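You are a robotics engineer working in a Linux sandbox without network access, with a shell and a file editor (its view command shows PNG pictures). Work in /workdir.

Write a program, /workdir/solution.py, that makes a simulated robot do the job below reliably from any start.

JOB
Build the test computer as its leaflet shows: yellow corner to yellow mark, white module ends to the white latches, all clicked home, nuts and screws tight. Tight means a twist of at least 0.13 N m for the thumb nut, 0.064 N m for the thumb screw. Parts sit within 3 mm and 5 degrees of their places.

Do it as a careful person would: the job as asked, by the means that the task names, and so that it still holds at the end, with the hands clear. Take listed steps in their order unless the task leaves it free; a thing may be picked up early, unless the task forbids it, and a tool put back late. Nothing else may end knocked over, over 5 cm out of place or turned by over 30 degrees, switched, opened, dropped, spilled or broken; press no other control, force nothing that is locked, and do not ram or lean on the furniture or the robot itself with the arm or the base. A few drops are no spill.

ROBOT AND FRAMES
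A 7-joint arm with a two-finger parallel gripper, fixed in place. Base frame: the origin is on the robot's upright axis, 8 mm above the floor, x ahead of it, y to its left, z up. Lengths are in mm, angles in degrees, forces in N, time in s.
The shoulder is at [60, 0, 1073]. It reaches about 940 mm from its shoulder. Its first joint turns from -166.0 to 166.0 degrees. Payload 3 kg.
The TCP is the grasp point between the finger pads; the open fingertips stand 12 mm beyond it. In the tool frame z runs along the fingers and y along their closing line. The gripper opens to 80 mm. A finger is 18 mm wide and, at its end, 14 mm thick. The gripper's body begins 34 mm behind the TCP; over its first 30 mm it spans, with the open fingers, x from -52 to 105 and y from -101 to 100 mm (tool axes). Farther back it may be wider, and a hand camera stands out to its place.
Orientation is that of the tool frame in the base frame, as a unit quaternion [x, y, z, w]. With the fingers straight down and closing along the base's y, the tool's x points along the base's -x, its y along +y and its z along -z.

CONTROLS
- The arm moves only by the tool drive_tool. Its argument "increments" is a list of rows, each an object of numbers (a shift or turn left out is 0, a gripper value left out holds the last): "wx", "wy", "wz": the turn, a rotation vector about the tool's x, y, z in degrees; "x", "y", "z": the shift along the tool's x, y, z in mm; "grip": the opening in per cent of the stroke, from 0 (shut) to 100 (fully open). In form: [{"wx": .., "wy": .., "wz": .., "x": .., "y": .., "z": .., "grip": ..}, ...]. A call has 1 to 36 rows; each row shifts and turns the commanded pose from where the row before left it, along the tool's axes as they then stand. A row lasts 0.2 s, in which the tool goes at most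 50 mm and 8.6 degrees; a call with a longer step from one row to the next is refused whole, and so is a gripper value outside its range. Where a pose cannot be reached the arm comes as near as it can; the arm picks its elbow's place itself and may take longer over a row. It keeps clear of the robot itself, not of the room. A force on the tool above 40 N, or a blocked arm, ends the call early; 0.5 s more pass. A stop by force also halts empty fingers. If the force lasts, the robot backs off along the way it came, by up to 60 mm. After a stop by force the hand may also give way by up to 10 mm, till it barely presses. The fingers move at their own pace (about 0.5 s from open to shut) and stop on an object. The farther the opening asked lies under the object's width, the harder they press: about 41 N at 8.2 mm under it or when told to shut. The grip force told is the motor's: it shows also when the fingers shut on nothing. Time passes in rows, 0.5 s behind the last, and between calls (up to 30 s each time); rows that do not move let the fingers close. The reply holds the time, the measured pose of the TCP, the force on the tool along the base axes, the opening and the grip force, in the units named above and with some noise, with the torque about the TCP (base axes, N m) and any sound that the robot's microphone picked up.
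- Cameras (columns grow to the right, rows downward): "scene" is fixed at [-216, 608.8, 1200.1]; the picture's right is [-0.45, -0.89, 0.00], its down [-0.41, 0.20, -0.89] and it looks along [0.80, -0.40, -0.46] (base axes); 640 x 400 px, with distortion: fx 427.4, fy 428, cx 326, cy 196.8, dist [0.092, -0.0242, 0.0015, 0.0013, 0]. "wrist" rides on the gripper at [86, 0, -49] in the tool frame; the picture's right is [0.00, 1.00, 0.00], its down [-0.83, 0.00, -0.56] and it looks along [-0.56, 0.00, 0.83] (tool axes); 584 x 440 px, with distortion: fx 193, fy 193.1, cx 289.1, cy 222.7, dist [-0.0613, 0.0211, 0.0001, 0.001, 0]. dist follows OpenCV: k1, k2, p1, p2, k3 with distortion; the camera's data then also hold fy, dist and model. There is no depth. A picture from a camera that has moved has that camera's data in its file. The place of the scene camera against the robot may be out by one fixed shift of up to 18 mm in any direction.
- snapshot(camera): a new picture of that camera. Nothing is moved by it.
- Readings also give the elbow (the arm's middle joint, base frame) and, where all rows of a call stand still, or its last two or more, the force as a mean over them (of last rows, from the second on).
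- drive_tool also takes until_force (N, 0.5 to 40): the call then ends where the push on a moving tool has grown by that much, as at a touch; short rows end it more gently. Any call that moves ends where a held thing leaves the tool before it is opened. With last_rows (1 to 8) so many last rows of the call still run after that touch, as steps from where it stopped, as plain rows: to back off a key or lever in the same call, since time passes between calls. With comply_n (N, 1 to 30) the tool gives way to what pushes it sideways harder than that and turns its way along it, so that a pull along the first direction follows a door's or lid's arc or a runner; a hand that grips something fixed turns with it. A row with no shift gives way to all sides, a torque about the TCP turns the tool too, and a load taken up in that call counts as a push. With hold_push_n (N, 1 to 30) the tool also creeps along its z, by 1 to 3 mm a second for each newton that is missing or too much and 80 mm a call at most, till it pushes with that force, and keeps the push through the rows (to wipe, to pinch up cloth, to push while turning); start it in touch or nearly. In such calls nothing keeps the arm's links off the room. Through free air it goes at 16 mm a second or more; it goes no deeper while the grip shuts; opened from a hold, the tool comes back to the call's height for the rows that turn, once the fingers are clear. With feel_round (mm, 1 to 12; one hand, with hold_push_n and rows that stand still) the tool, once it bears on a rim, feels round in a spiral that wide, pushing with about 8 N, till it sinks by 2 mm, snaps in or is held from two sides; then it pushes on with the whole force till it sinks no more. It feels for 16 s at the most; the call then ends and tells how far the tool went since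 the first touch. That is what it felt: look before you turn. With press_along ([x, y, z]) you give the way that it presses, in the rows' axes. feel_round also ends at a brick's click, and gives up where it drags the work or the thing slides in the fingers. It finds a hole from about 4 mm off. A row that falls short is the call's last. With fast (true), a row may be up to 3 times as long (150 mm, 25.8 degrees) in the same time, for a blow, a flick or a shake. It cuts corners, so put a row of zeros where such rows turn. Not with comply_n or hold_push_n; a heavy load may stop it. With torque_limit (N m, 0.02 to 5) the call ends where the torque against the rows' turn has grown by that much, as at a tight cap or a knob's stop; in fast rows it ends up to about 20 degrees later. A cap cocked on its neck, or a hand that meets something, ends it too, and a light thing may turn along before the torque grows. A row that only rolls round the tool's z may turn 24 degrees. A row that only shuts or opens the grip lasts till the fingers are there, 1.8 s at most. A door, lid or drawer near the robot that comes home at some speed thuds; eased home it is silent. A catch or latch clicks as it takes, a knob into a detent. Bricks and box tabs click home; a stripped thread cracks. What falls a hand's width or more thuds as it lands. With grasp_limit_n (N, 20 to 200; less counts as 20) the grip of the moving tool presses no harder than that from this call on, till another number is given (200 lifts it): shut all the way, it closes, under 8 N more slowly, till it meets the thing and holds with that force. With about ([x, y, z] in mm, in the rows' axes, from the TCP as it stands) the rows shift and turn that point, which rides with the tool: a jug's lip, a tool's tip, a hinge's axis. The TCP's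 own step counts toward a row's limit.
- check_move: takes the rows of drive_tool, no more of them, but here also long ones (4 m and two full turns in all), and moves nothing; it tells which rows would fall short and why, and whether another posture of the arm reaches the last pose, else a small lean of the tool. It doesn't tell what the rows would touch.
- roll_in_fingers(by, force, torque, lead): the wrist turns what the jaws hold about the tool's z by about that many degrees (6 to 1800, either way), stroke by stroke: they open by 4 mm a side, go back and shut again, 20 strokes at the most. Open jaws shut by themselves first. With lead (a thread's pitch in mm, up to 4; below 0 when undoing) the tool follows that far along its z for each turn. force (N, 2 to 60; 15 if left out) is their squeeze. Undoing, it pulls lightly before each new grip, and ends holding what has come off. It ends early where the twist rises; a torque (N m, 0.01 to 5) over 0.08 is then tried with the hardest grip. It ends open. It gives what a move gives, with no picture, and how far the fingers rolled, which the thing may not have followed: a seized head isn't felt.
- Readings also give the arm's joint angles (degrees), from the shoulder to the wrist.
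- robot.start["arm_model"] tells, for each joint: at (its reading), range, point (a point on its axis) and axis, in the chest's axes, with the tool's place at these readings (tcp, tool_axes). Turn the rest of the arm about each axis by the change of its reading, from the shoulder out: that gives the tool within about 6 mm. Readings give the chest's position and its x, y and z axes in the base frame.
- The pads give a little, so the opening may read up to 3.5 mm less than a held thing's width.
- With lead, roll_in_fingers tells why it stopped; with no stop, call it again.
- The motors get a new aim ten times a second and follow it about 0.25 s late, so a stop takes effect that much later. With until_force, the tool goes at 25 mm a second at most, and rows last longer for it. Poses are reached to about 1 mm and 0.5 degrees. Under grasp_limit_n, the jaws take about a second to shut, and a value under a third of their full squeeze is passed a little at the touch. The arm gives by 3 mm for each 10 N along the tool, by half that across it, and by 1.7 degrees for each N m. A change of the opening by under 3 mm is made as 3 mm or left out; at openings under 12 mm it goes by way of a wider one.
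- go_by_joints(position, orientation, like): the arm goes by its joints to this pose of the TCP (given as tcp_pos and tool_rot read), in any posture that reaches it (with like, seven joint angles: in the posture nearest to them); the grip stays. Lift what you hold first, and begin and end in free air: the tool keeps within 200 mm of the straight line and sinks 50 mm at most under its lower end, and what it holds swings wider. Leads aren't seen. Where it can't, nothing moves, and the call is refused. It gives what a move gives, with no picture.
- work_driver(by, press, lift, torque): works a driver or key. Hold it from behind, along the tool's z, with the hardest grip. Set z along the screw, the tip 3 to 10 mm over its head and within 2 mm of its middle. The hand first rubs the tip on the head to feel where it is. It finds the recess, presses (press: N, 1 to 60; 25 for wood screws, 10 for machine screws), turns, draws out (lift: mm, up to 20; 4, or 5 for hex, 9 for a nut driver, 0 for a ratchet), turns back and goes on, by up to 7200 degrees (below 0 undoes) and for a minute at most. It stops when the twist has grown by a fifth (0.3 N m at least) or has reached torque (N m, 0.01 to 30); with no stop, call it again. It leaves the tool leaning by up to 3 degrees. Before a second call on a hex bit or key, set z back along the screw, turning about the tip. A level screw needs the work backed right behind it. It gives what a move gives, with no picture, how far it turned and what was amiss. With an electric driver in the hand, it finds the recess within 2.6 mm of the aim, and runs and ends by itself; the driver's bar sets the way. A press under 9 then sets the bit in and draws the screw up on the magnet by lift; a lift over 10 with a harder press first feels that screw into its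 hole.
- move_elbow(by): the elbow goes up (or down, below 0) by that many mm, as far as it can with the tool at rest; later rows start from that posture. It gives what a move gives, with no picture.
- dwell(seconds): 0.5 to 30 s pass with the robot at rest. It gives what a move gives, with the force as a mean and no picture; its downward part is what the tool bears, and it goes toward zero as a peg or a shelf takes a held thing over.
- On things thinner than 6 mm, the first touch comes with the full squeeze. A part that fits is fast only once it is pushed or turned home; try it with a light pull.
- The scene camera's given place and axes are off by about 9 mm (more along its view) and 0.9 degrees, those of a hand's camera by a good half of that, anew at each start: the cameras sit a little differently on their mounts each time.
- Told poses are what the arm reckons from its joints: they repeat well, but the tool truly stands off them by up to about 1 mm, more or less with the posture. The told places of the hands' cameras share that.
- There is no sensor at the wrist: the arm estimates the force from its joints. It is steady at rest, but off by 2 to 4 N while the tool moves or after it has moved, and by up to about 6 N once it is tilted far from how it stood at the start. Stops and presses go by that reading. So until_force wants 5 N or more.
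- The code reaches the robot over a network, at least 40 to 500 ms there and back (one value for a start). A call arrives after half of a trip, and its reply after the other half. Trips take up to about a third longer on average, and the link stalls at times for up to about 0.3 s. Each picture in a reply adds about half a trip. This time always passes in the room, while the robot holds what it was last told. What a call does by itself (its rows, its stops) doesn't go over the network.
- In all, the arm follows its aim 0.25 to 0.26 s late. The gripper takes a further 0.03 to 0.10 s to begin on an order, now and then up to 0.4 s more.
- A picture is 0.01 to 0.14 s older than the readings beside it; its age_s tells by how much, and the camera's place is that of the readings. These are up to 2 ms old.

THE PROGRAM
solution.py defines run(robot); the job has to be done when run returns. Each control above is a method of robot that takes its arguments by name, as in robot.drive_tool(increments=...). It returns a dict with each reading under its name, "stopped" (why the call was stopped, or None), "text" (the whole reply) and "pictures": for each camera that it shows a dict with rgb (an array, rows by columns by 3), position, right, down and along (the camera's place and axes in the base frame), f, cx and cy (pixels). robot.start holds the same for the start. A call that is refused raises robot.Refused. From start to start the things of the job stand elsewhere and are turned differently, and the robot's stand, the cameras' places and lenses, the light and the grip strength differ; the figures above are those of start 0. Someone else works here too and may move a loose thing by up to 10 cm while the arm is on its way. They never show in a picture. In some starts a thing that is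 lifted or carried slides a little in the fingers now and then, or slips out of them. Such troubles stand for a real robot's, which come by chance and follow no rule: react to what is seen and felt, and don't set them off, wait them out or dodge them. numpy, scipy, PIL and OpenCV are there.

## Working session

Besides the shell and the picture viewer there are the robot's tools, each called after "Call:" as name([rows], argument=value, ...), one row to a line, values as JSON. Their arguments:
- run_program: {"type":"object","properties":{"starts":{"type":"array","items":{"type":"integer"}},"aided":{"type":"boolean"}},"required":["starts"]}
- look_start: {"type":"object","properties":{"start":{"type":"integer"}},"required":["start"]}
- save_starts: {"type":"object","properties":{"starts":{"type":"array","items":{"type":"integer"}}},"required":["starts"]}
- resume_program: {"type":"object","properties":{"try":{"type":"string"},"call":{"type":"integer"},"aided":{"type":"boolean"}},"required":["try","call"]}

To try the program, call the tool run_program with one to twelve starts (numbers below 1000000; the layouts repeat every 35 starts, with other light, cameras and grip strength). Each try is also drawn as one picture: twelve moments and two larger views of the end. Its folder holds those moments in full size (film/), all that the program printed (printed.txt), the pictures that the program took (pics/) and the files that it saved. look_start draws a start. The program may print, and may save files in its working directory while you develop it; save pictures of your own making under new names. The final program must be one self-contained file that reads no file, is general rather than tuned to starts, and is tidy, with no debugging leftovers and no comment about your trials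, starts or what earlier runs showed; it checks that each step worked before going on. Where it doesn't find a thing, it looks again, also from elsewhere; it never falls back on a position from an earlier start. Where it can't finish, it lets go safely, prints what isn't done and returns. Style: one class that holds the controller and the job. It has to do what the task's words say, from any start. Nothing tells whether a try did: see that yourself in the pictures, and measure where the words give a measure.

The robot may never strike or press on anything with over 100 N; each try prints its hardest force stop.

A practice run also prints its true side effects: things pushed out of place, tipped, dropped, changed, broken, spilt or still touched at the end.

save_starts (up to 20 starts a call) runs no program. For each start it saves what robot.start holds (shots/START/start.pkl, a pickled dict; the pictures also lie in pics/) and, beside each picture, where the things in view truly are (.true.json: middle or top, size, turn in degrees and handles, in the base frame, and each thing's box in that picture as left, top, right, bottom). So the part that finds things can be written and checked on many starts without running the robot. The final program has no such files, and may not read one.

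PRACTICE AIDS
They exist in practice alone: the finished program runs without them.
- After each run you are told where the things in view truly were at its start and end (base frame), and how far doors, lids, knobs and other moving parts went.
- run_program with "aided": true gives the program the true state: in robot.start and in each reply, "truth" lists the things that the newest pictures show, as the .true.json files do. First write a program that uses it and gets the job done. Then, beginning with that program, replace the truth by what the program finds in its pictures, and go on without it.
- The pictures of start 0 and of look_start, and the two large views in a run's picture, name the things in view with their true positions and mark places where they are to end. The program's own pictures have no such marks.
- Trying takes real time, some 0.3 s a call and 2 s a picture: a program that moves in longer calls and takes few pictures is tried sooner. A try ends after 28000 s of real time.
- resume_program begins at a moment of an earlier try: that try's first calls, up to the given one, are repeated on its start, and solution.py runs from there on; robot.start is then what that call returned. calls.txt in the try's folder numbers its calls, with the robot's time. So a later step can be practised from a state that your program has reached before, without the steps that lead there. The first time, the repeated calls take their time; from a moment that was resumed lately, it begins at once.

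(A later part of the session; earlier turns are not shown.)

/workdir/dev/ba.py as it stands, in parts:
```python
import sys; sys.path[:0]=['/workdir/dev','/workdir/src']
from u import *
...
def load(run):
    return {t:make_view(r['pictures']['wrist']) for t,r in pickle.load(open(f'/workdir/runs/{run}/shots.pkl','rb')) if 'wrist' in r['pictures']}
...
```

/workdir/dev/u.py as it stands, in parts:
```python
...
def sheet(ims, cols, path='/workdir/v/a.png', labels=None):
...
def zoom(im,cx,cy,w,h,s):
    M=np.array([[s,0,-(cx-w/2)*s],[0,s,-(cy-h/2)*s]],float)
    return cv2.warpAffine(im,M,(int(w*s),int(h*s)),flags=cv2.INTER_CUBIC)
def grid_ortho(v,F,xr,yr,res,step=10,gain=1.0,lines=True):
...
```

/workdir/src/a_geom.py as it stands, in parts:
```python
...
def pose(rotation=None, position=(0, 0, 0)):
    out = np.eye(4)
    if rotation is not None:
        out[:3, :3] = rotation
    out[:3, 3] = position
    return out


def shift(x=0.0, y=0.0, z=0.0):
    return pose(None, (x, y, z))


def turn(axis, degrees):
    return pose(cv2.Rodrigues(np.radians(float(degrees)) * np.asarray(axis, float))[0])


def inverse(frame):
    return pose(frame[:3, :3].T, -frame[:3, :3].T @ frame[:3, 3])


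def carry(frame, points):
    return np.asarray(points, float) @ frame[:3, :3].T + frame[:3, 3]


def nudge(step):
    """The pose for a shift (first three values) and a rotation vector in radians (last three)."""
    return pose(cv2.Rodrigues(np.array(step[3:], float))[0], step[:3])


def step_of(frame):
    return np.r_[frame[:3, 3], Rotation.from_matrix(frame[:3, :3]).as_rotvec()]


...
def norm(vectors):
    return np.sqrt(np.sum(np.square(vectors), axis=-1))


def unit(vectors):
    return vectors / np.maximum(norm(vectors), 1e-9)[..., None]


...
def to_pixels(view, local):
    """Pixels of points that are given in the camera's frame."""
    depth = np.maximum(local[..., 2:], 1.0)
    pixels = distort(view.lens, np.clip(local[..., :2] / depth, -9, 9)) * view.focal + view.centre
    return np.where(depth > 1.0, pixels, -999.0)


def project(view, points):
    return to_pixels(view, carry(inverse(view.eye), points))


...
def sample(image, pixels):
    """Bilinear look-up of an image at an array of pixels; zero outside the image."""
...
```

View /workdir/v/a.png

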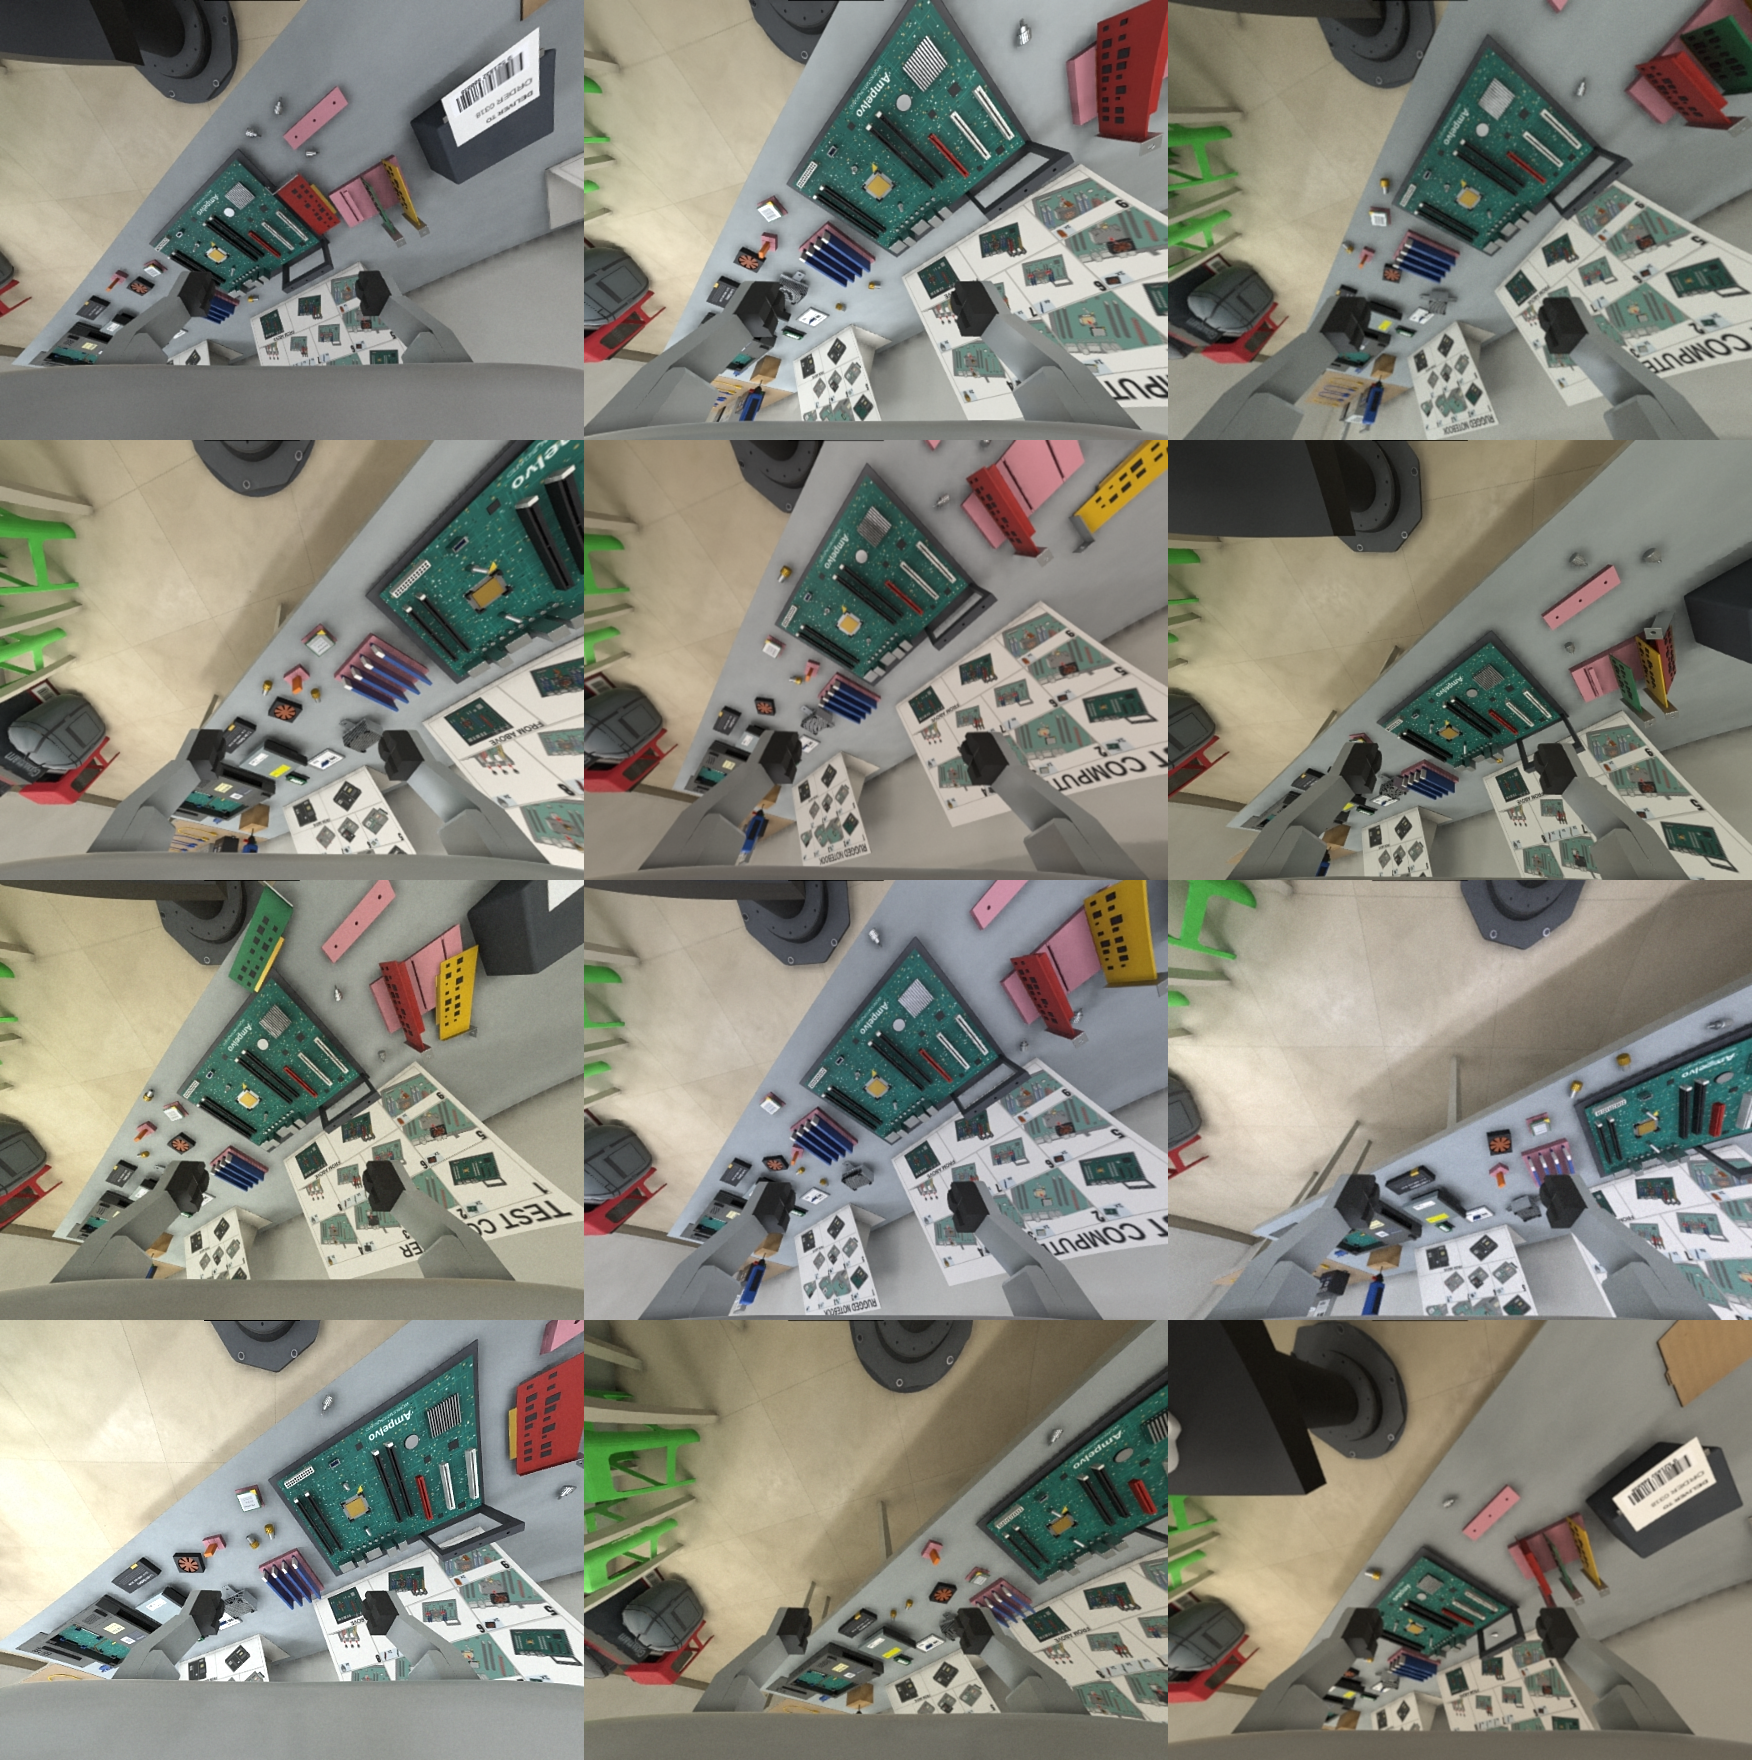

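```bash
cd /workdir; cat > src/b_vision.py <<'EOF'
from a_geom import *  # DEV
# ---------------------------------------------------------------- colours

# Hue range in degrees and saturation range of each paint, after white balance.
HUES = {"teal": (152, 190, 0.30, 1.2), "green": (105, 152, 0.26, 1.2), "yellow": (36, 62, 0.42, 1.2),
        "red": (-9, 13, 0.48, 1.2), "orange": (17, 35, 0.66, 1.2), "copper": (9, 29, 0.40, 0.85),
        "blue": (208, 240, 0.35, 1.2), "pink": (-28, -3, 0.17, 0.56)}
PAINTS = list(HUES) + ["white", "black", "metal", "any"]
BEYOND = len(PAINTS)


def ramp(values, edge, width):
    return np.clip(0.5 + (values - edge) / width, 0, 1)


def balance(view, gains):
    """Prepares a view for fitting: gains map the bench's grey to about 0.55."""
    view.image = cv2.GaussianBlur(view.rgb.astype(np.float32), (0, 0), 0.6) * np.float32(gains)
    view.hsv = cv2.cvtColor(view.image + 0.02, cv2.COLOR_RGB2HSV)
    view.maps = {}
    return view


def likeness(view, paint):
    """For each pixel, from 0 to 1, how much it looks like the paint."""
    if paint not in view.maps:
        hue, strength, light = cv2.split(view.hsv)
        if paint in HUES:
            low, high, weakest, strongest = HUES[paint]
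            off = np.abs((hue - (low + high) / 2 + 180) % 360 - 180)
            like = (ramp(-off, (low - high) / 2, 8) * ramp(strength, weakest, 0.14)
                    * ramp(-strength, -strongest, 0.14) * ramp(light * strength, 0.04, 0.04))
        elif paint == "white":
            like = ramp(-strength, -0.3, 0.2) * ramp(light, 0.33, 0.25)
        elif paint == "black":
            like = ramp(-light, -0.42, 0.2) * ramp(-light * strength, -0.1, 0.08)
        elif paint == "metal":
            like = 0.4 + 0.6 * ramp(-strength, -0.3, 0.25)
        else:
            like = np.full_like(hue, 0.8)
        view.maps[paint] = like.astype(np.float32)
    return view.maps[paint]


# ---------------------------------------------------------------- shapes

def block(x, y, z, paint, edges=True):
    """A box from its ranges along the axes; a single number is a width about zero."""
    low, high = np.array([(-s / 2, s / 2) if np.isscalar(s) else sorted(s) for s in (x, y, z)], float).T
    return Record(low=low, high=high, paint=PAINTS.index(paint), round=False, edges=edges)


def rod(x, y, diameter, z, paint, edges=True):
    """A cylinder along z."""
    solid = block(about(x, diameter), about(y, diameter), z, paint, edges)
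    solid.round = True
    return solid


def about(middle, width):
    return middle - width / 2, middle + width / 2


def make_shape(solids, spacing=2.5):
    """Gathers solids into arrays, with sample points along their edges."""
    shape = Record(solids=solids, **{name: np.array([getattr(solid, name) for solid in solids])
                                     for name in ("low", "high", "paint", "round")})
    rows = []
    for index, solid in enumerate(solids):
        size = solid.high - solid.low
        counts = np.clip(size / spacing, 1, 24).astype(int)
        shares = [(np.arange(count) + 0.5) / count for count in counts]
        if solid.edges and solid.round:
            for angle in np.linspace(0, 2 * np.pi, max(8, 3 * counts[0]), endpoint=False):
                cos, sin = np.cos(angle), np.sin(angle)
                rows += [(index, 0.5 + cos / 2, 0.5 + sin / 2, end, -sin, cos, 0, 0) for end in (0, 1)]
            rows += [(index, 0.5, 0.5, share, 0, 0, 1, side)
                     for share in shares[2] for side in (-1, 1) if size[2] > 1.5]
        elif solid.edges:
            for axis, first, second in itertools.product(np.flatnonzero(size > 1.5), (0, 1), (0, 1)):
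                rows += [(index, *np.roll([share, first, second], axis), *np.eye(3)[axis], 0)
                         for share in shares[axis]]
    rows = np.array(rows).reshape(-1, 8)
    shape.owner, shape.share, shape.tangent, shape.flank = (
        rows[:, 0].astype(int), rows[:, 1:4], rows[:, 4:7], rows[:, 7])
    shape.middle = (shape.low.min(0) + shape.high.max(0)) / 2
    shape.size = shape.high.max(0) - shape.low.min(0)
    return shape


def cast(shape, eye, ways, grow=0.0):
    """Rays from one point in the shape's frame: distance, solid and face axis of their first hits."""
    low, high = shape.low - grow - eye, shape.high + grow - eye
    middle, radius = (low + high) / 2, norm(high - low) / 2
    ray, solid = np.nonzero(np.sum(middle ** 2, 1) - (ways @ middle.T) ** 2 < radius ** 2)
    way = ways[ray] + 1e-12
    ends = np.stack([low[solid] / way, high[solid] / way])
    enter, leave = ends.min(0), ends.max(0)
    curved = shape.round[solid]
    flat, centre = way[curved, :2], middle[solid[curved], :2]
    length2 = np.sum(flat ** 2, 1)
    nearest = np.sum(flat * centre, 1) / length2
    gap = nearest ** 2 - (np.sum(centre ** 2, 1) - ((high - low)[solid[curved], 0] / 2) ** 2) / length2
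    root = np.where(gap > 0, np.sqrt(np.abs(gap)), -1.0)
    enter[curved, :2], leave[curved, :2] = (nearest - root)[:, None], (nearest + root)[:, None]
    distance = enter.max(1)
    hits = np.flatnonzero((distance < leave.min(1)) & (distance > 0))
    hits = hits[np.argsort(-distance[hits], kind="stable")]
    first, which, face = np.full(len(ways), 1e6), np.full(len(ways), -1), np.full(len(ways), -1)
    first[ray[hits]], which[ray[hits]], face[ray[hits]] = distance[hits], solid[hits], enter[hits].argmax(1)
    return first, which, face


def in_sight(view, points, screens, border=4):
    """Which points lie in the picture with neither the hand nor one of the screens before them."""
    pixels = project(view, points)
    seen = np.all((pixels > border) & (pixels < np.array(view.rgb.shape[1::-1]) - 1 - border), axis=-1)
    for shape, frame, grow in list(view.screens) + list(screens):
        index = np.flatnonzero(seen)
        back = inverse(frame)
        eye = carry(back, view.eye[:3, 3])
        ways = carry(back, points[index]) - eye
        seen[index] = cast(shape, eye, unit(ways), grow)[0] > norm(ways) - 2.5 * grow - 0.5
    return seen


# ---------------------------------------------------------------- fitting shapes to pictures

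def edge_points(shape, eye):
    low, size = shape.low[shape.owner], (shape.high - shape.low)[shape.owner]
    points = low + size * shape.share
    toward = eye[:2] - points[:, :2]
    swing = np.arccos(np.minimum(size[:, 0] / 2 / np.maximum(norm(toward), 1e-6), 1))
    angle = np.arctan2(toward[:, 1], toward[:, 0]) + shape.flank * swing
    points[:, :2] += (np.abs(shape.flank) * size[:, 0] / 2)[:, None] * np.c_[np.cos(angle), np.sin(angle)]
    return points


def visible_edges(view, shape, frame, screens=()):
    """The edge points of a shape that the view should show, with the paints on their two sides."""
    eye = carry(inverse(frame), view.eye[:3, 3])
    points = edge_points(shape, eye)
    index = np.flatnonzero(cast(shape, eye, unit(points - eye), -0.02)[0] > norm(points - eye) - 0.3)
    index = index[in_sight(view, carry(frame, points[index]), screens)]
    points, tangent = points[index], shape.tangent[index]
    way = unit(points - eye)
    across = unit(np.cross(tangent, way))
    sides = [cast(shape, eye, unit(way + side * across * 0.9 / view.focal[0])) for side in (-1, 1)]
    paints = np.array([np.where(side[1] < 0, BEYOND, shape.paint[side[1]]) for side in sides])
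    crease = paints[0] == paints[1]
    keep = (~crease | (sides[0][2] != sides[1][2])) & (norm(np.cross(tangent, way)) > 0.2)
    pixels = project(view, carry(frame, points))
    along = unit(project(view, carry(frame, points + 0.1 * tangent)) - pixels)
    normal = np.c_[-along[:, 1], along[:, 0]]
    normal *= np.sign(np.sum(normal * (project(view, carry(frame, points + 0.1 * across)) - pixels), 1))[:, None]
    return Record(index=index[keep], points=points[keep], pixels=pixels[keep], normal=normal[keep],
                  paints=paints[:, keep], crease=crease[keep])


def match_edges(view, edges, reach):
    """Seeks each edge along its normal; adds how far off it lies, in pixels, and how well it shows."""
    steps = np.arange(-np.ceil(reach) - 2, np.ceil(reach) + 2.1, 0.5)
    lines = edges.pixels[:, None] + edges.normal[:, None] * steps[:, None]
    sideways = np.c_[edges.normal[:, 1], -edges.normal[:, 0]][:, None] * 0.7
    colours = (sample(view.image, lines + sideways) + sample(view.image, lines - sideways)) / 2
    change = colours[:, 4:-2] - colours[:, 2:-4]
    grey = change.mean(-1)
    slope = np.sqrt(grey ** 2 + 1.5 * np.sum((change - grey[..., None]) ** 2, -1))
    fits = np.ones((2,) + slope.shape)
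    for paint in np.unique(edges.paints[edges.paints < BEYOND]):
        for side, near in ((0, np.s_[:, :-6]), (1, np.s_[:, 6:])):
            rows = edges.paints[side] == paint
            fits[side, rows] = 0.12 + 0.88 * sample(likeness(view, PAINTS[paint]), lines[rows][near])
            rows = (edges.paints[side] == BEYOND) & (edges.paints[1 - side] == paint) & (paint < len(HUES))
            fits[side, rows] = 1 - 0.6 * sample(likeness(view, PAINTS[paint]), lines[rows][near])
    peak = (slope[:, 1:-1] >= slope[:, :-2]) & (slope[:, 1:-1] > slope[:, 2:])
    clear = np.maximum(slope - 0.006, 0)
    quality = (clear / (clear + 0.025) * fits[0] * fits[1])[:, 1:-1] * peak
    best = np.argmax(quality * np.exp(-0.5 * (steps[4:-4] / reach) ** 2), axis=1)
    row = np.arange(len(best))
    before, top, after = (slope[row, best + k] for k in range(3))
    edges.offset = steps[4:-4][best] + 0.25 * np.clip((after - before) / (2 * top - before - after + 1e-9), -1, 1)
    edges.quality = quality[row, best]
    return edges


def edge_rows(view, frame, edges):
    """How the edge offsets change with a small motion of the shape in its own frame."""
    seen = inverse(view.eye) @ frame
    base = to_pixels(view, carry(seen, edges.points))
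    slide = np.column_stack([np.sum((to_pixels(view, carry(seen, edges.points + 0.01 * axis)) - base)
                                    * edges.normal, 1) / 0.01 for axis in np.eye(3)])
    return np.hstack([slide, np.cross(edges.points, slide)])


def edge_weights(edges, misses, reach):
    scale = max(0.45, 0.35 * reach)
    return edges.quality * np.where(edges.crease, 0.4, 1.0) / (1 + (misses / scale) ** 2) ** 2


def spread(shift_mm, turn_degrees):
    """Standard deviations of a pose along and about three axes."""
    return np.r_[np.ones(3) * shift_mm, np.radians(np.ones(3) * turn_degrees)]


def fit_shape(views, shape, frame, doubt, anchor=None, reaches=(8, 5, 3, 2, 2), screens=(), expected=None):
    """Moves a shape till its edges lie on those of the views.

    doubt tells how far it may move from the expected pose, along and about the anchor's axes.
    Returns the pose and a score from 0 to 1.
    """
    expected = frame if expected is None else expected
    anchor = pose(None, carry(expected, shape.middle)) if anchor is None else anchor
    local = inverse(expected) @ anchor
    lever = np.zeros((6, 6))
    lever[:3, :3] = lever[3:, 3:] = local[:3, :3]
    lever[:3, 3:] = np.cross(local[:3, 3], local[:3, :3].T).T
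    score = 0.0
    for reach in reaches:
        found = [match_edges(view, visible_edges(view, shape, frame, screens), reach) for view in views]
        edges = Record(**{name: np.concatenate([getattr(each, name) for each in found])
                          for name in ("offset", "quality", "crease")})
        if len(edges.offset) < 8:
            return frame, 0.0
        rows = np.vstack([edge_rows(view, frame, each) for view, each in zip(views, found)]) @ lever
        gone, step = step_of(inverse(anchor) @ frame @ local), np.zeros(6)
        for width in (3, 1.5, 1, 1):
            weights = edge_weights(edges, edges.offset - rows @ step, reach * width)
            step = np.linalg.solve((rows.T * weights) @ rows + np.diag(doubt ** -2.0),
                                   (rows.T * weights) @ edges.offset - gone / doubt ** 2)
        frame = frame @ local @ nudge(step) @ inverse(local)
        close = edges.quality * np.exp(-0.5 * ((edges.offset - rows @ step) / 0.7) ** 2)
        score = np.average(close, weights=np.where(edges.crease, 0.2, 1.0))
    return frame, score


EOF
cat > dev/m.py <<'EOF'
import sys; sys.path[:0]=['/workdir/dev','/workdir/src']
from u import *
from b_vision import *
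MOUNT=pose(Rotation.from_matrix(np.array([[0,1,0],[-0.827,0,-0.5622],[-0.5622,0,0.827]]).T).as_matrix(),(86.8,-0.43,-49.5))
def handshape(op):
    h=op/2
    return make_shape([block(20,(s*h,s*(h+16)),(-8,13),'any') for s in(-1,1)]+[block(22,(s*(h+3),s*(h+28)),(-36,-8),'any') for s in(-1,1)]+[block(44,210,(-90,-34),'any')])
def prep(v,op=80):
    im=v.rgb[:300].reshape(-1,3).astype(float); s=np.ptp(im,axis=1)/(im.max(1)+1)
    v.screens=[(handshape(op),v.told@inverse(MOUNT),1.0)]
    return v
def draw(v,shape,F,scale=3,pad=12,box=None,gain=1.0):
    e=visible_edges(v,shape,F)
    if len(e.pixels)==0: return np.zeros((10,10,3),np.uint8)
    lo=e.pixels.min(0)-pad; hi=e.pixels.max(0)+pad
    if box is not None:
        c=project(v,carry(F,box[0])); lo=c-box[1]; hi=c+box[1]
    if scale>20: scale=scale/max(hi-lo)
    im=zoom(v.rgb,*((lo+hi)/2),*(hi-lo),scale); im=(255*(im/255.)**(1/gain)).astype(np.uint8)
    for p,n,c in zip(e.pixels,e.normal,e.crease):
        q=(p-lo)*scale; t=np.array([n[1],-n[0]])*1.5
        cv2.line(im,tuple(np.int32((q-t)*16)),tuple(np.int32((q+t)*16)),(0,255,255) if c else (255,0,255),1,cv2.LINE_AA,4)
    return im
def fit_params(build,P,sets,free,reaches=(6,4,3,2,2,1.5),doubt=None,spacing=1.5,show=True):
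    """sets: list of [views, frame]; frames are refined in place"""
    P=dict(P); P0=dict(P); n=len(free)
    doubt=spread(10,(0.01,0.01,5)) if doubt is None else doubt
    F0=[s[1].copy() for s in sets]
    for reach in reaches:
        sh=make_shape(build(Record(**P)),spacing); alt=[]
        for k in free:
            so=build(Record(**{**P,k:P[k]+0.01})); a=Record(**vars(sh)); a.low=np.array([s.low for s in so]); a.high=np.array([s.high for s in so]); alt.append(a)
        rows=[];E=[]
        for j,(views,F) in enumerate(sets):
            for v in views:
                e=match_edges(v,visible_edges(v,sh,F),reach)
                if len(e.index)==0: continue
                r=edge_rows(v,F,e); eye=carry(inverse(F),v.eye[:3,3])
                J=np.zeros((len(r),n+6*len(sets))); J[:,n+6*j:n+6*j+6]=r
                for i,a in enumerate(alt): J[:,i]=np.sum((edge_points(a,eye)[e.index]-e.points)/0.01*r[:,:3],1)
                rows.append(J);E.append(e)
        rows=np.vstack(rows); e=Record(**{k:np.concatenate([getattr(x,k) for x in E]) for k in('offset','quality','crease')})
        d=np.r_[np.ones(n)*2,np.tile(doubt,len(sets))]; gone=np.r_[[P[k]-P0[k] for k in free],np.concatenate([step_of(inverse(a)@s[1]) for a,s in zip(F0,sets)])]
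        st=np.zeros(len(d))
        for w_ in(3,1.5,1,1):
            w=edge_weights(e,e.offset-rows@st,reach*w_); H=(rows.T*w)@rows+np.diag(d**-2.)
            st=np.linalg.solve(H,(rows.T*w)@e.offset-gone/d**2)
        for i,k in enumerate(free): P[k]+=st[i]
        for j,s in enumerate(sets): s[1]=s[1]@nudge(st[n+6*j:n+6*j+6])
    sd=np.sqrt(np.diag(np.linalg.inv(H)))
    if show: print(', '.join('%s=%.2f%s'%(k,P[k],'?' if sd[i]>0.5 else '') for i,k in enumerate(free)))
    return P
def fmt(F):
    return '%s ypr %s'%(np.round(F[:3,3],2),np.round(Rotation.from_matrix(F[:3,:3]).as_euler('ZYX',degrees=True),2))
def loadv(name,grey):
    V,E,F=pickle.load(open('/workdir/dev/%s.pkl'%name,'rb'))
    for v in V.values(): balance(prep(v),0.55/np.array(grey,float))
    return V,E,F
EOF
cat > dev/f1.py <<'EOF'
from m import *
V2,E2,F2=loadv('s2',(118,132,138)); V4,E4,F4=loadv('s4',(142,148,144))
def board(p):
    S=[block((p.bx0,p.bx1),(p.by0,p.by1),(-21.6,p.bz),'black'),block(305,244,(-1.6,0),'teal')]
    for x,c in((p.c0,'white'),(p.c1,'white'),(p.c2,'red')):
        S+=[block(about(x,p.cw),(p.cy0,p.cy1),(0,p.ch),c)]
    for x in(p.m0,p.m1,p.m2,p.m3):
        S+=[block(about(x,p.mw),(p.my0,p.my1),(0,p.mh),'black'),block(about(x,p.lw),(p.ly0,p.my0),(0,p.lh),'white')]
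    S+=[block(about(p.sx,p.sw),about(p.sy,p.sw),(0,p.sh),'white'),block(about(p.sx,p.gw),about(p.sy,p.gw),(p.gh-.1,p.gh),'yellow')]
    for a in(-1,1):
        for b in(-1,1):
            S+=[block((p.sx+a*p.k0,p.sx+a*p.k1),(p.sy+b*p.k2,p.sy+b*p.k1),(p.sh,p.kh),'black'),block((p.sx+a*p.k2,p.sx+a*p.k1),(p.sy+b*p.k0,p.sy+b*p.k1),(p.sh,p.kh),'black')]
    for y in(p.t0,p.t1):
        S+=[rod(p.tx,y,p.td,(0,p.th),'metal'),rod(p.tx,y,p.ud,(p.th,p.uh),'metal')]
    S+=[block(about(p.ux,p.uw),about(p.uy,p.ul),(0,p.uz),'metal'),block((p.px0,p.px1),(p.py0,p.py1),(0,p.ph),'white'),rod(p.ax,p.ay,p.ad,(0,p.ah),'metal'),block((p.hx0,p.hx1),(p.hy0,p.hy1),(0,p.hh),'metal')]
    S+=[block((p.rx0,p.rx1),(p.ry0,p.ry1),(p.rz0,p.rz1),'black'),block((p.rx0,p.rx0+p.rw),(p.ry0,p.ry1),(p.bz,p.rz0),'black'),block((p.rx1-p.rw,p.rx1),(p.ry0,p.ry1),(p.bz,p.rz0),'black')]
    for x in(p.o0,p.o1,p.o2): S+=[rod(x,p.oy,p.od,(p.rz1,p.rz1+0.05),'any')]
    for x0,x1,h in((p.i0,p.j0,p.z0),(p.i1,p.j1,p.z1),(p.i2,p.j2,p.z2),(p.i3,p.j3,p.z3),(p.i4,p.j4,p.z4)): S+=[block((x0,x1),(p.iy0,p.iy1),(0,h),'metal')]
    return S
P=dict(bx0=-165,bx1=165,by0=-133,by1=149,bz=-11.6,c0=-137,c1=-97,c2=-57,cw=9,cy0=-2,cy1=92,ch=11,m0=-28,m1=-6,m2=118,m3=140,mw=8,my0=-77,my1=65,mh=10,lw=7,ly0=-82,lh=14,sx=55,sy=-6,sw=44,sh=3,gw=30,gh=6,k0=19.5,k1=22,k2=12,kh=10,t0=-56,t1=44,tx=55,td=9,th=13,ud=4,uh=33,ux=55,uy=-101,uw=15,ul=8,uz=13,px0=88,px1=140,py0=-117,py1=-107,ph=12,ax=-61,ay=-62,ad=20,ah=4,hx0=-129,hx1=-89,hy0=-93,hy1=-53,hh=8,rx0=-161,rx1=-33,ry0=125,ry1=143,rz0=58,rz1=70.4,rw=10,o0=-137,o1=-97,o2=-57,oy=135,od=4,
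 i0=2,j0=18,z0=25,i1=24,j1=42,z1=26,i2=50,j2=80,z2=12,i3=88,j3=104,z3=25,i4=113,j4=143,z4=15,iy0=97,iy1=121)
vs=[v for t,v in V2.items() if t[:3] in('cal','top')]
sets=[[vs,F2@shift(0,-8.3,0)@turn(Z,-0.4)]]
P=fit_params(board,P,sets,list(P),spacing=2,reaches=(5,4,3,2,2,1.5))
print(fmt(sets[0][1]))
pickle.dump((P,sets[0][1]),open('/workdir/dev/board.pkl','wb'))
sh=make_shape(board(Record(**P)),2)
sheet([draw(V2[k],sh,sets[0][1],850,gain=1.4) for k in('top5','top6','cal7','cal4')],2)
EOF
cd dev; time python3 f1.py
```

```text
bx0=-164.46, bx1=165.03, by0=-131.73, by1=149.60, bz=-10.40, c0=-137.74, c1=-97.73, c2=-57.79, cw=8.36, cy0=-2.31, cy1=92.32, ch=10.20, m0=-28.73, m1=-6.75, m2=117.35, m3=139.30, mw=8.23, my0=-76.92, my1=66.68, mh=10.11, lw=6.69, ly0=-81.92, lh=12.95, sx=55.37, sy=-5.06, sw=43.78, sh=0.69, gw=30.13, gh=3.28, k0=19.18, k1=21.85, k2=12.22, kh=5.62, t0=-57.00, t1=46.93, tx=55.32, td=8.82, th=11.27, ud=4.85, uh=28.76, ux=55.35, uy=-100.30, uw=15.80, ul=7.74, uz=14.39, px0=88.38, px1=140.23, py0=-116.02, py1=-106.01, ph=11.74, ax=-61.71, ay=-62.02, ad=19.97, ah=3.39, hx0=-127.90, hx1=-87.68, hy0=-92.06, hy1=-51.96, hh=8.82, rx0=-159.71, rx1=-35.86, ry0=126.12, ry1=143.86, rz0=58.66, rz1=70.53, rw=7.73, o0=-137.75, o1=-97.79, o2=-57.66, oy=134.99, od=4.23, i0=0.52, j0=16.31, z0=27.64, i1=22.39, j1=40.33, z1=29.44, i2=48.50, j2=78.21, z2=12.73, i3=86.48, j3=102.36, z3=27.50, i4=110.63, j4=140.14, z4=15.72, iy0=98.00, iy1=121.73
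[454.47 278.49 768.63] ypr [-47.46  -0.     0.  ]
real	0m7.639s
user	0m8.129s
sys	0m0.593s
```

View /workdir/v/a.png

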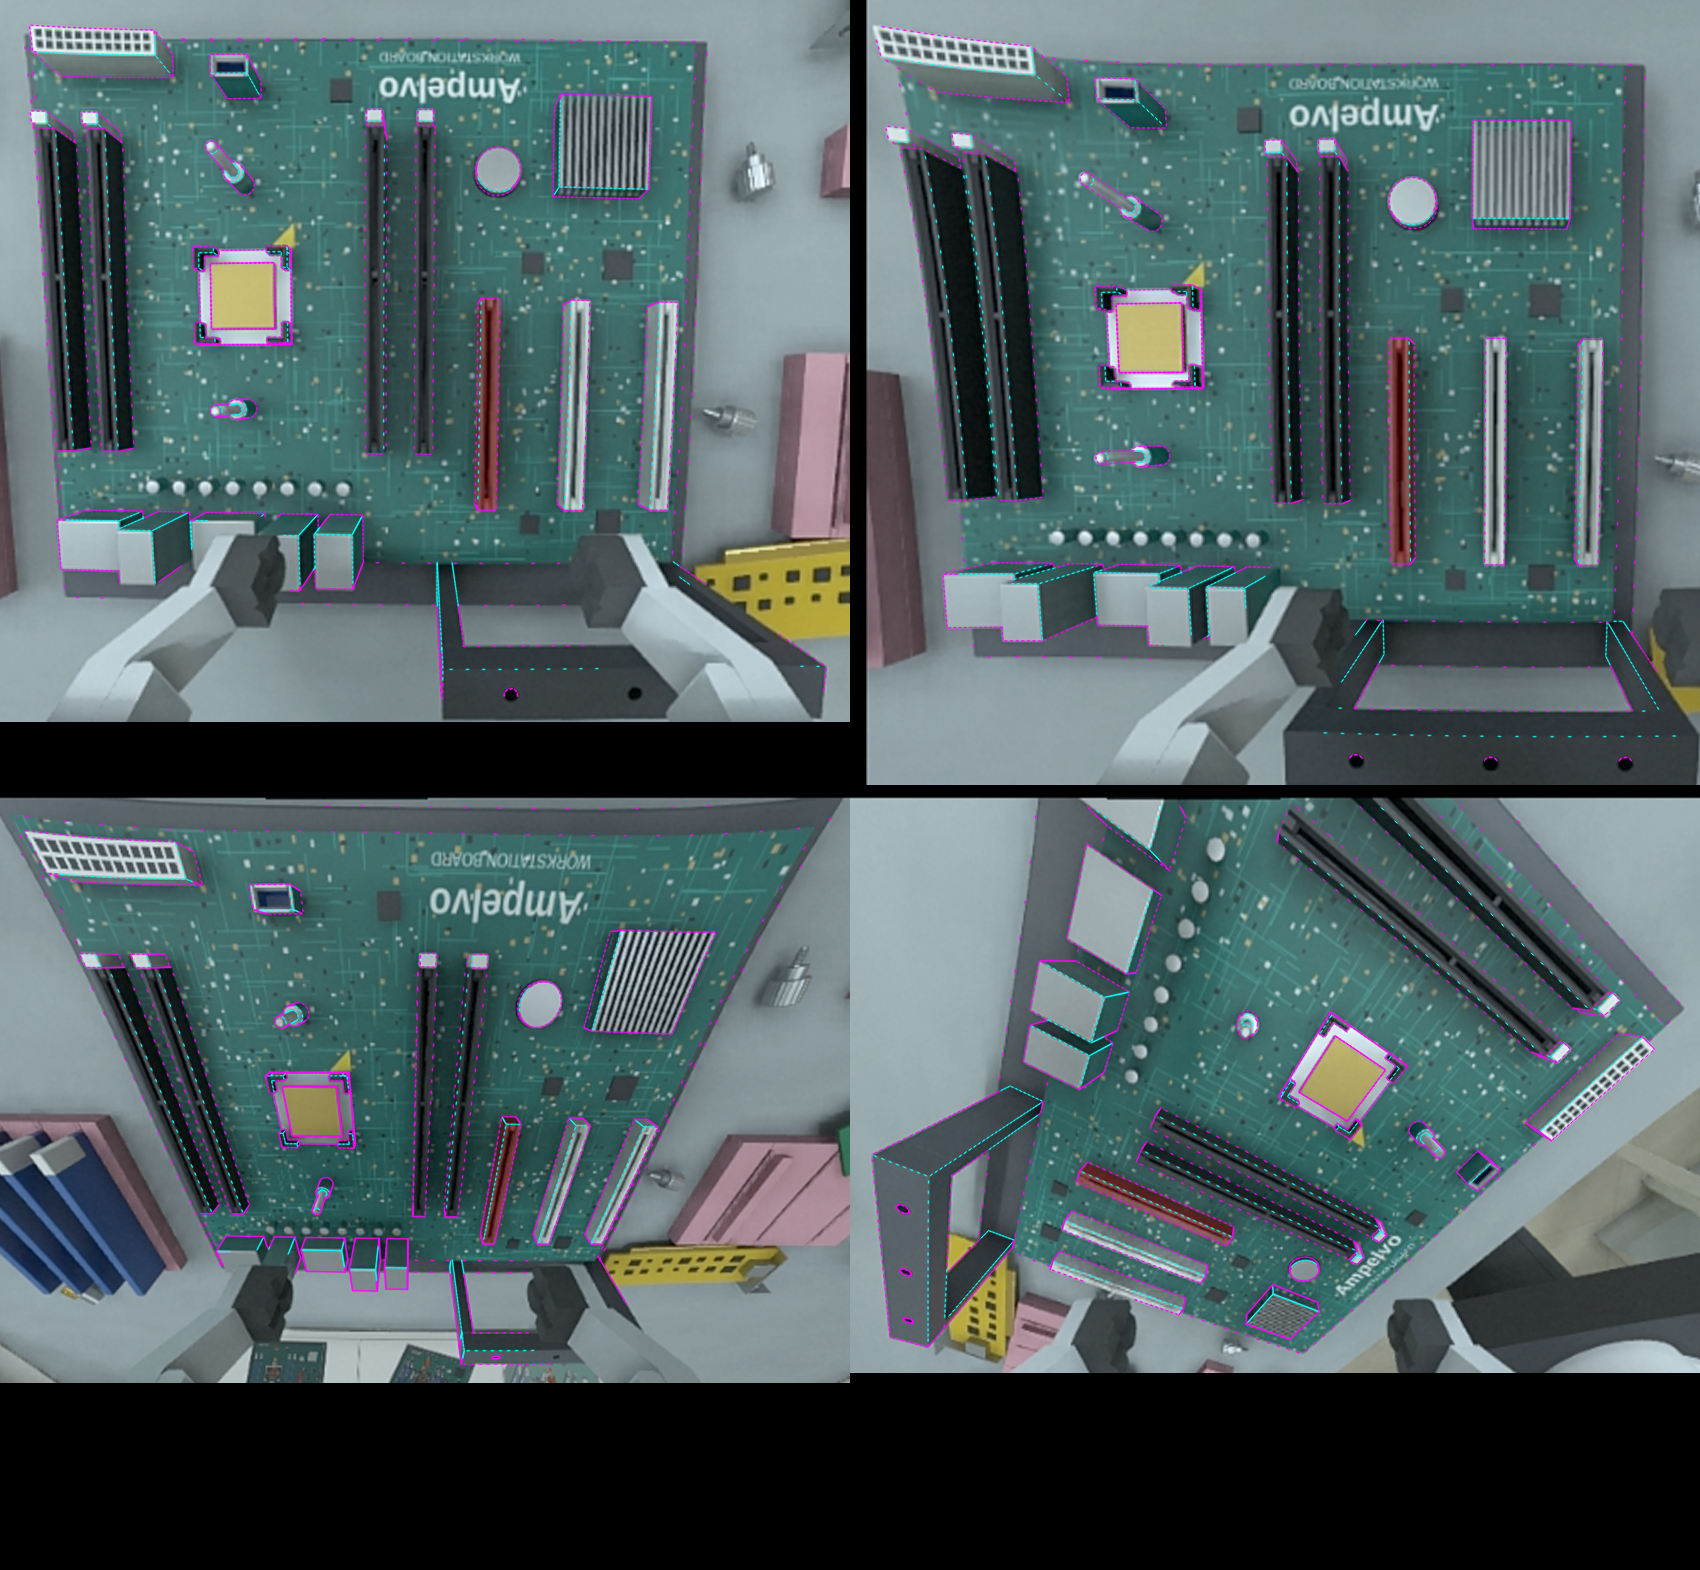

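```bash
cd /workdir
cd dev; cat > f2.py <<'EOF'
from m import *
V,E4,F4=loadv('s4',(142,148,144))
side=pose(np.array([[0,1,0],[0,0,1],[1,0,0]]).T)
G=shift(37,589,750)@turn(Z,-13)
S=shift(-49,615,750)@turn(Z,-13)
N=shift(83,561,756)@turn(Z,-13+90)
sheet([grid_ortho(V['gfx_90_v'],G@shift(2,0,0)@side,(-100,100),(-10,80),0.23,gain=1.3),grid_ortho(V['snd_0_v'],G@shift(-11,0,0)@side,(-100,100),(-10,80),0.23,gain=1.3),
grid_ortho(V['gfx_0_v'],S@side,(-100,100),(-10,80),0.23),grid_ortho(V['gfx_-90_v'],G@shift(-11,0,0)@side,(-100,100),(-10,80),0.23,gain=1.3),grid_ortho(V['gfx_90_v'],N,(-100,100),(-45,45),0.23),grid_ortho(V['gfx_0_v'],N,(-100,100),(-45,45),0.23)],2)
EOF
python3 f2.py
```

```text
(no output)
```

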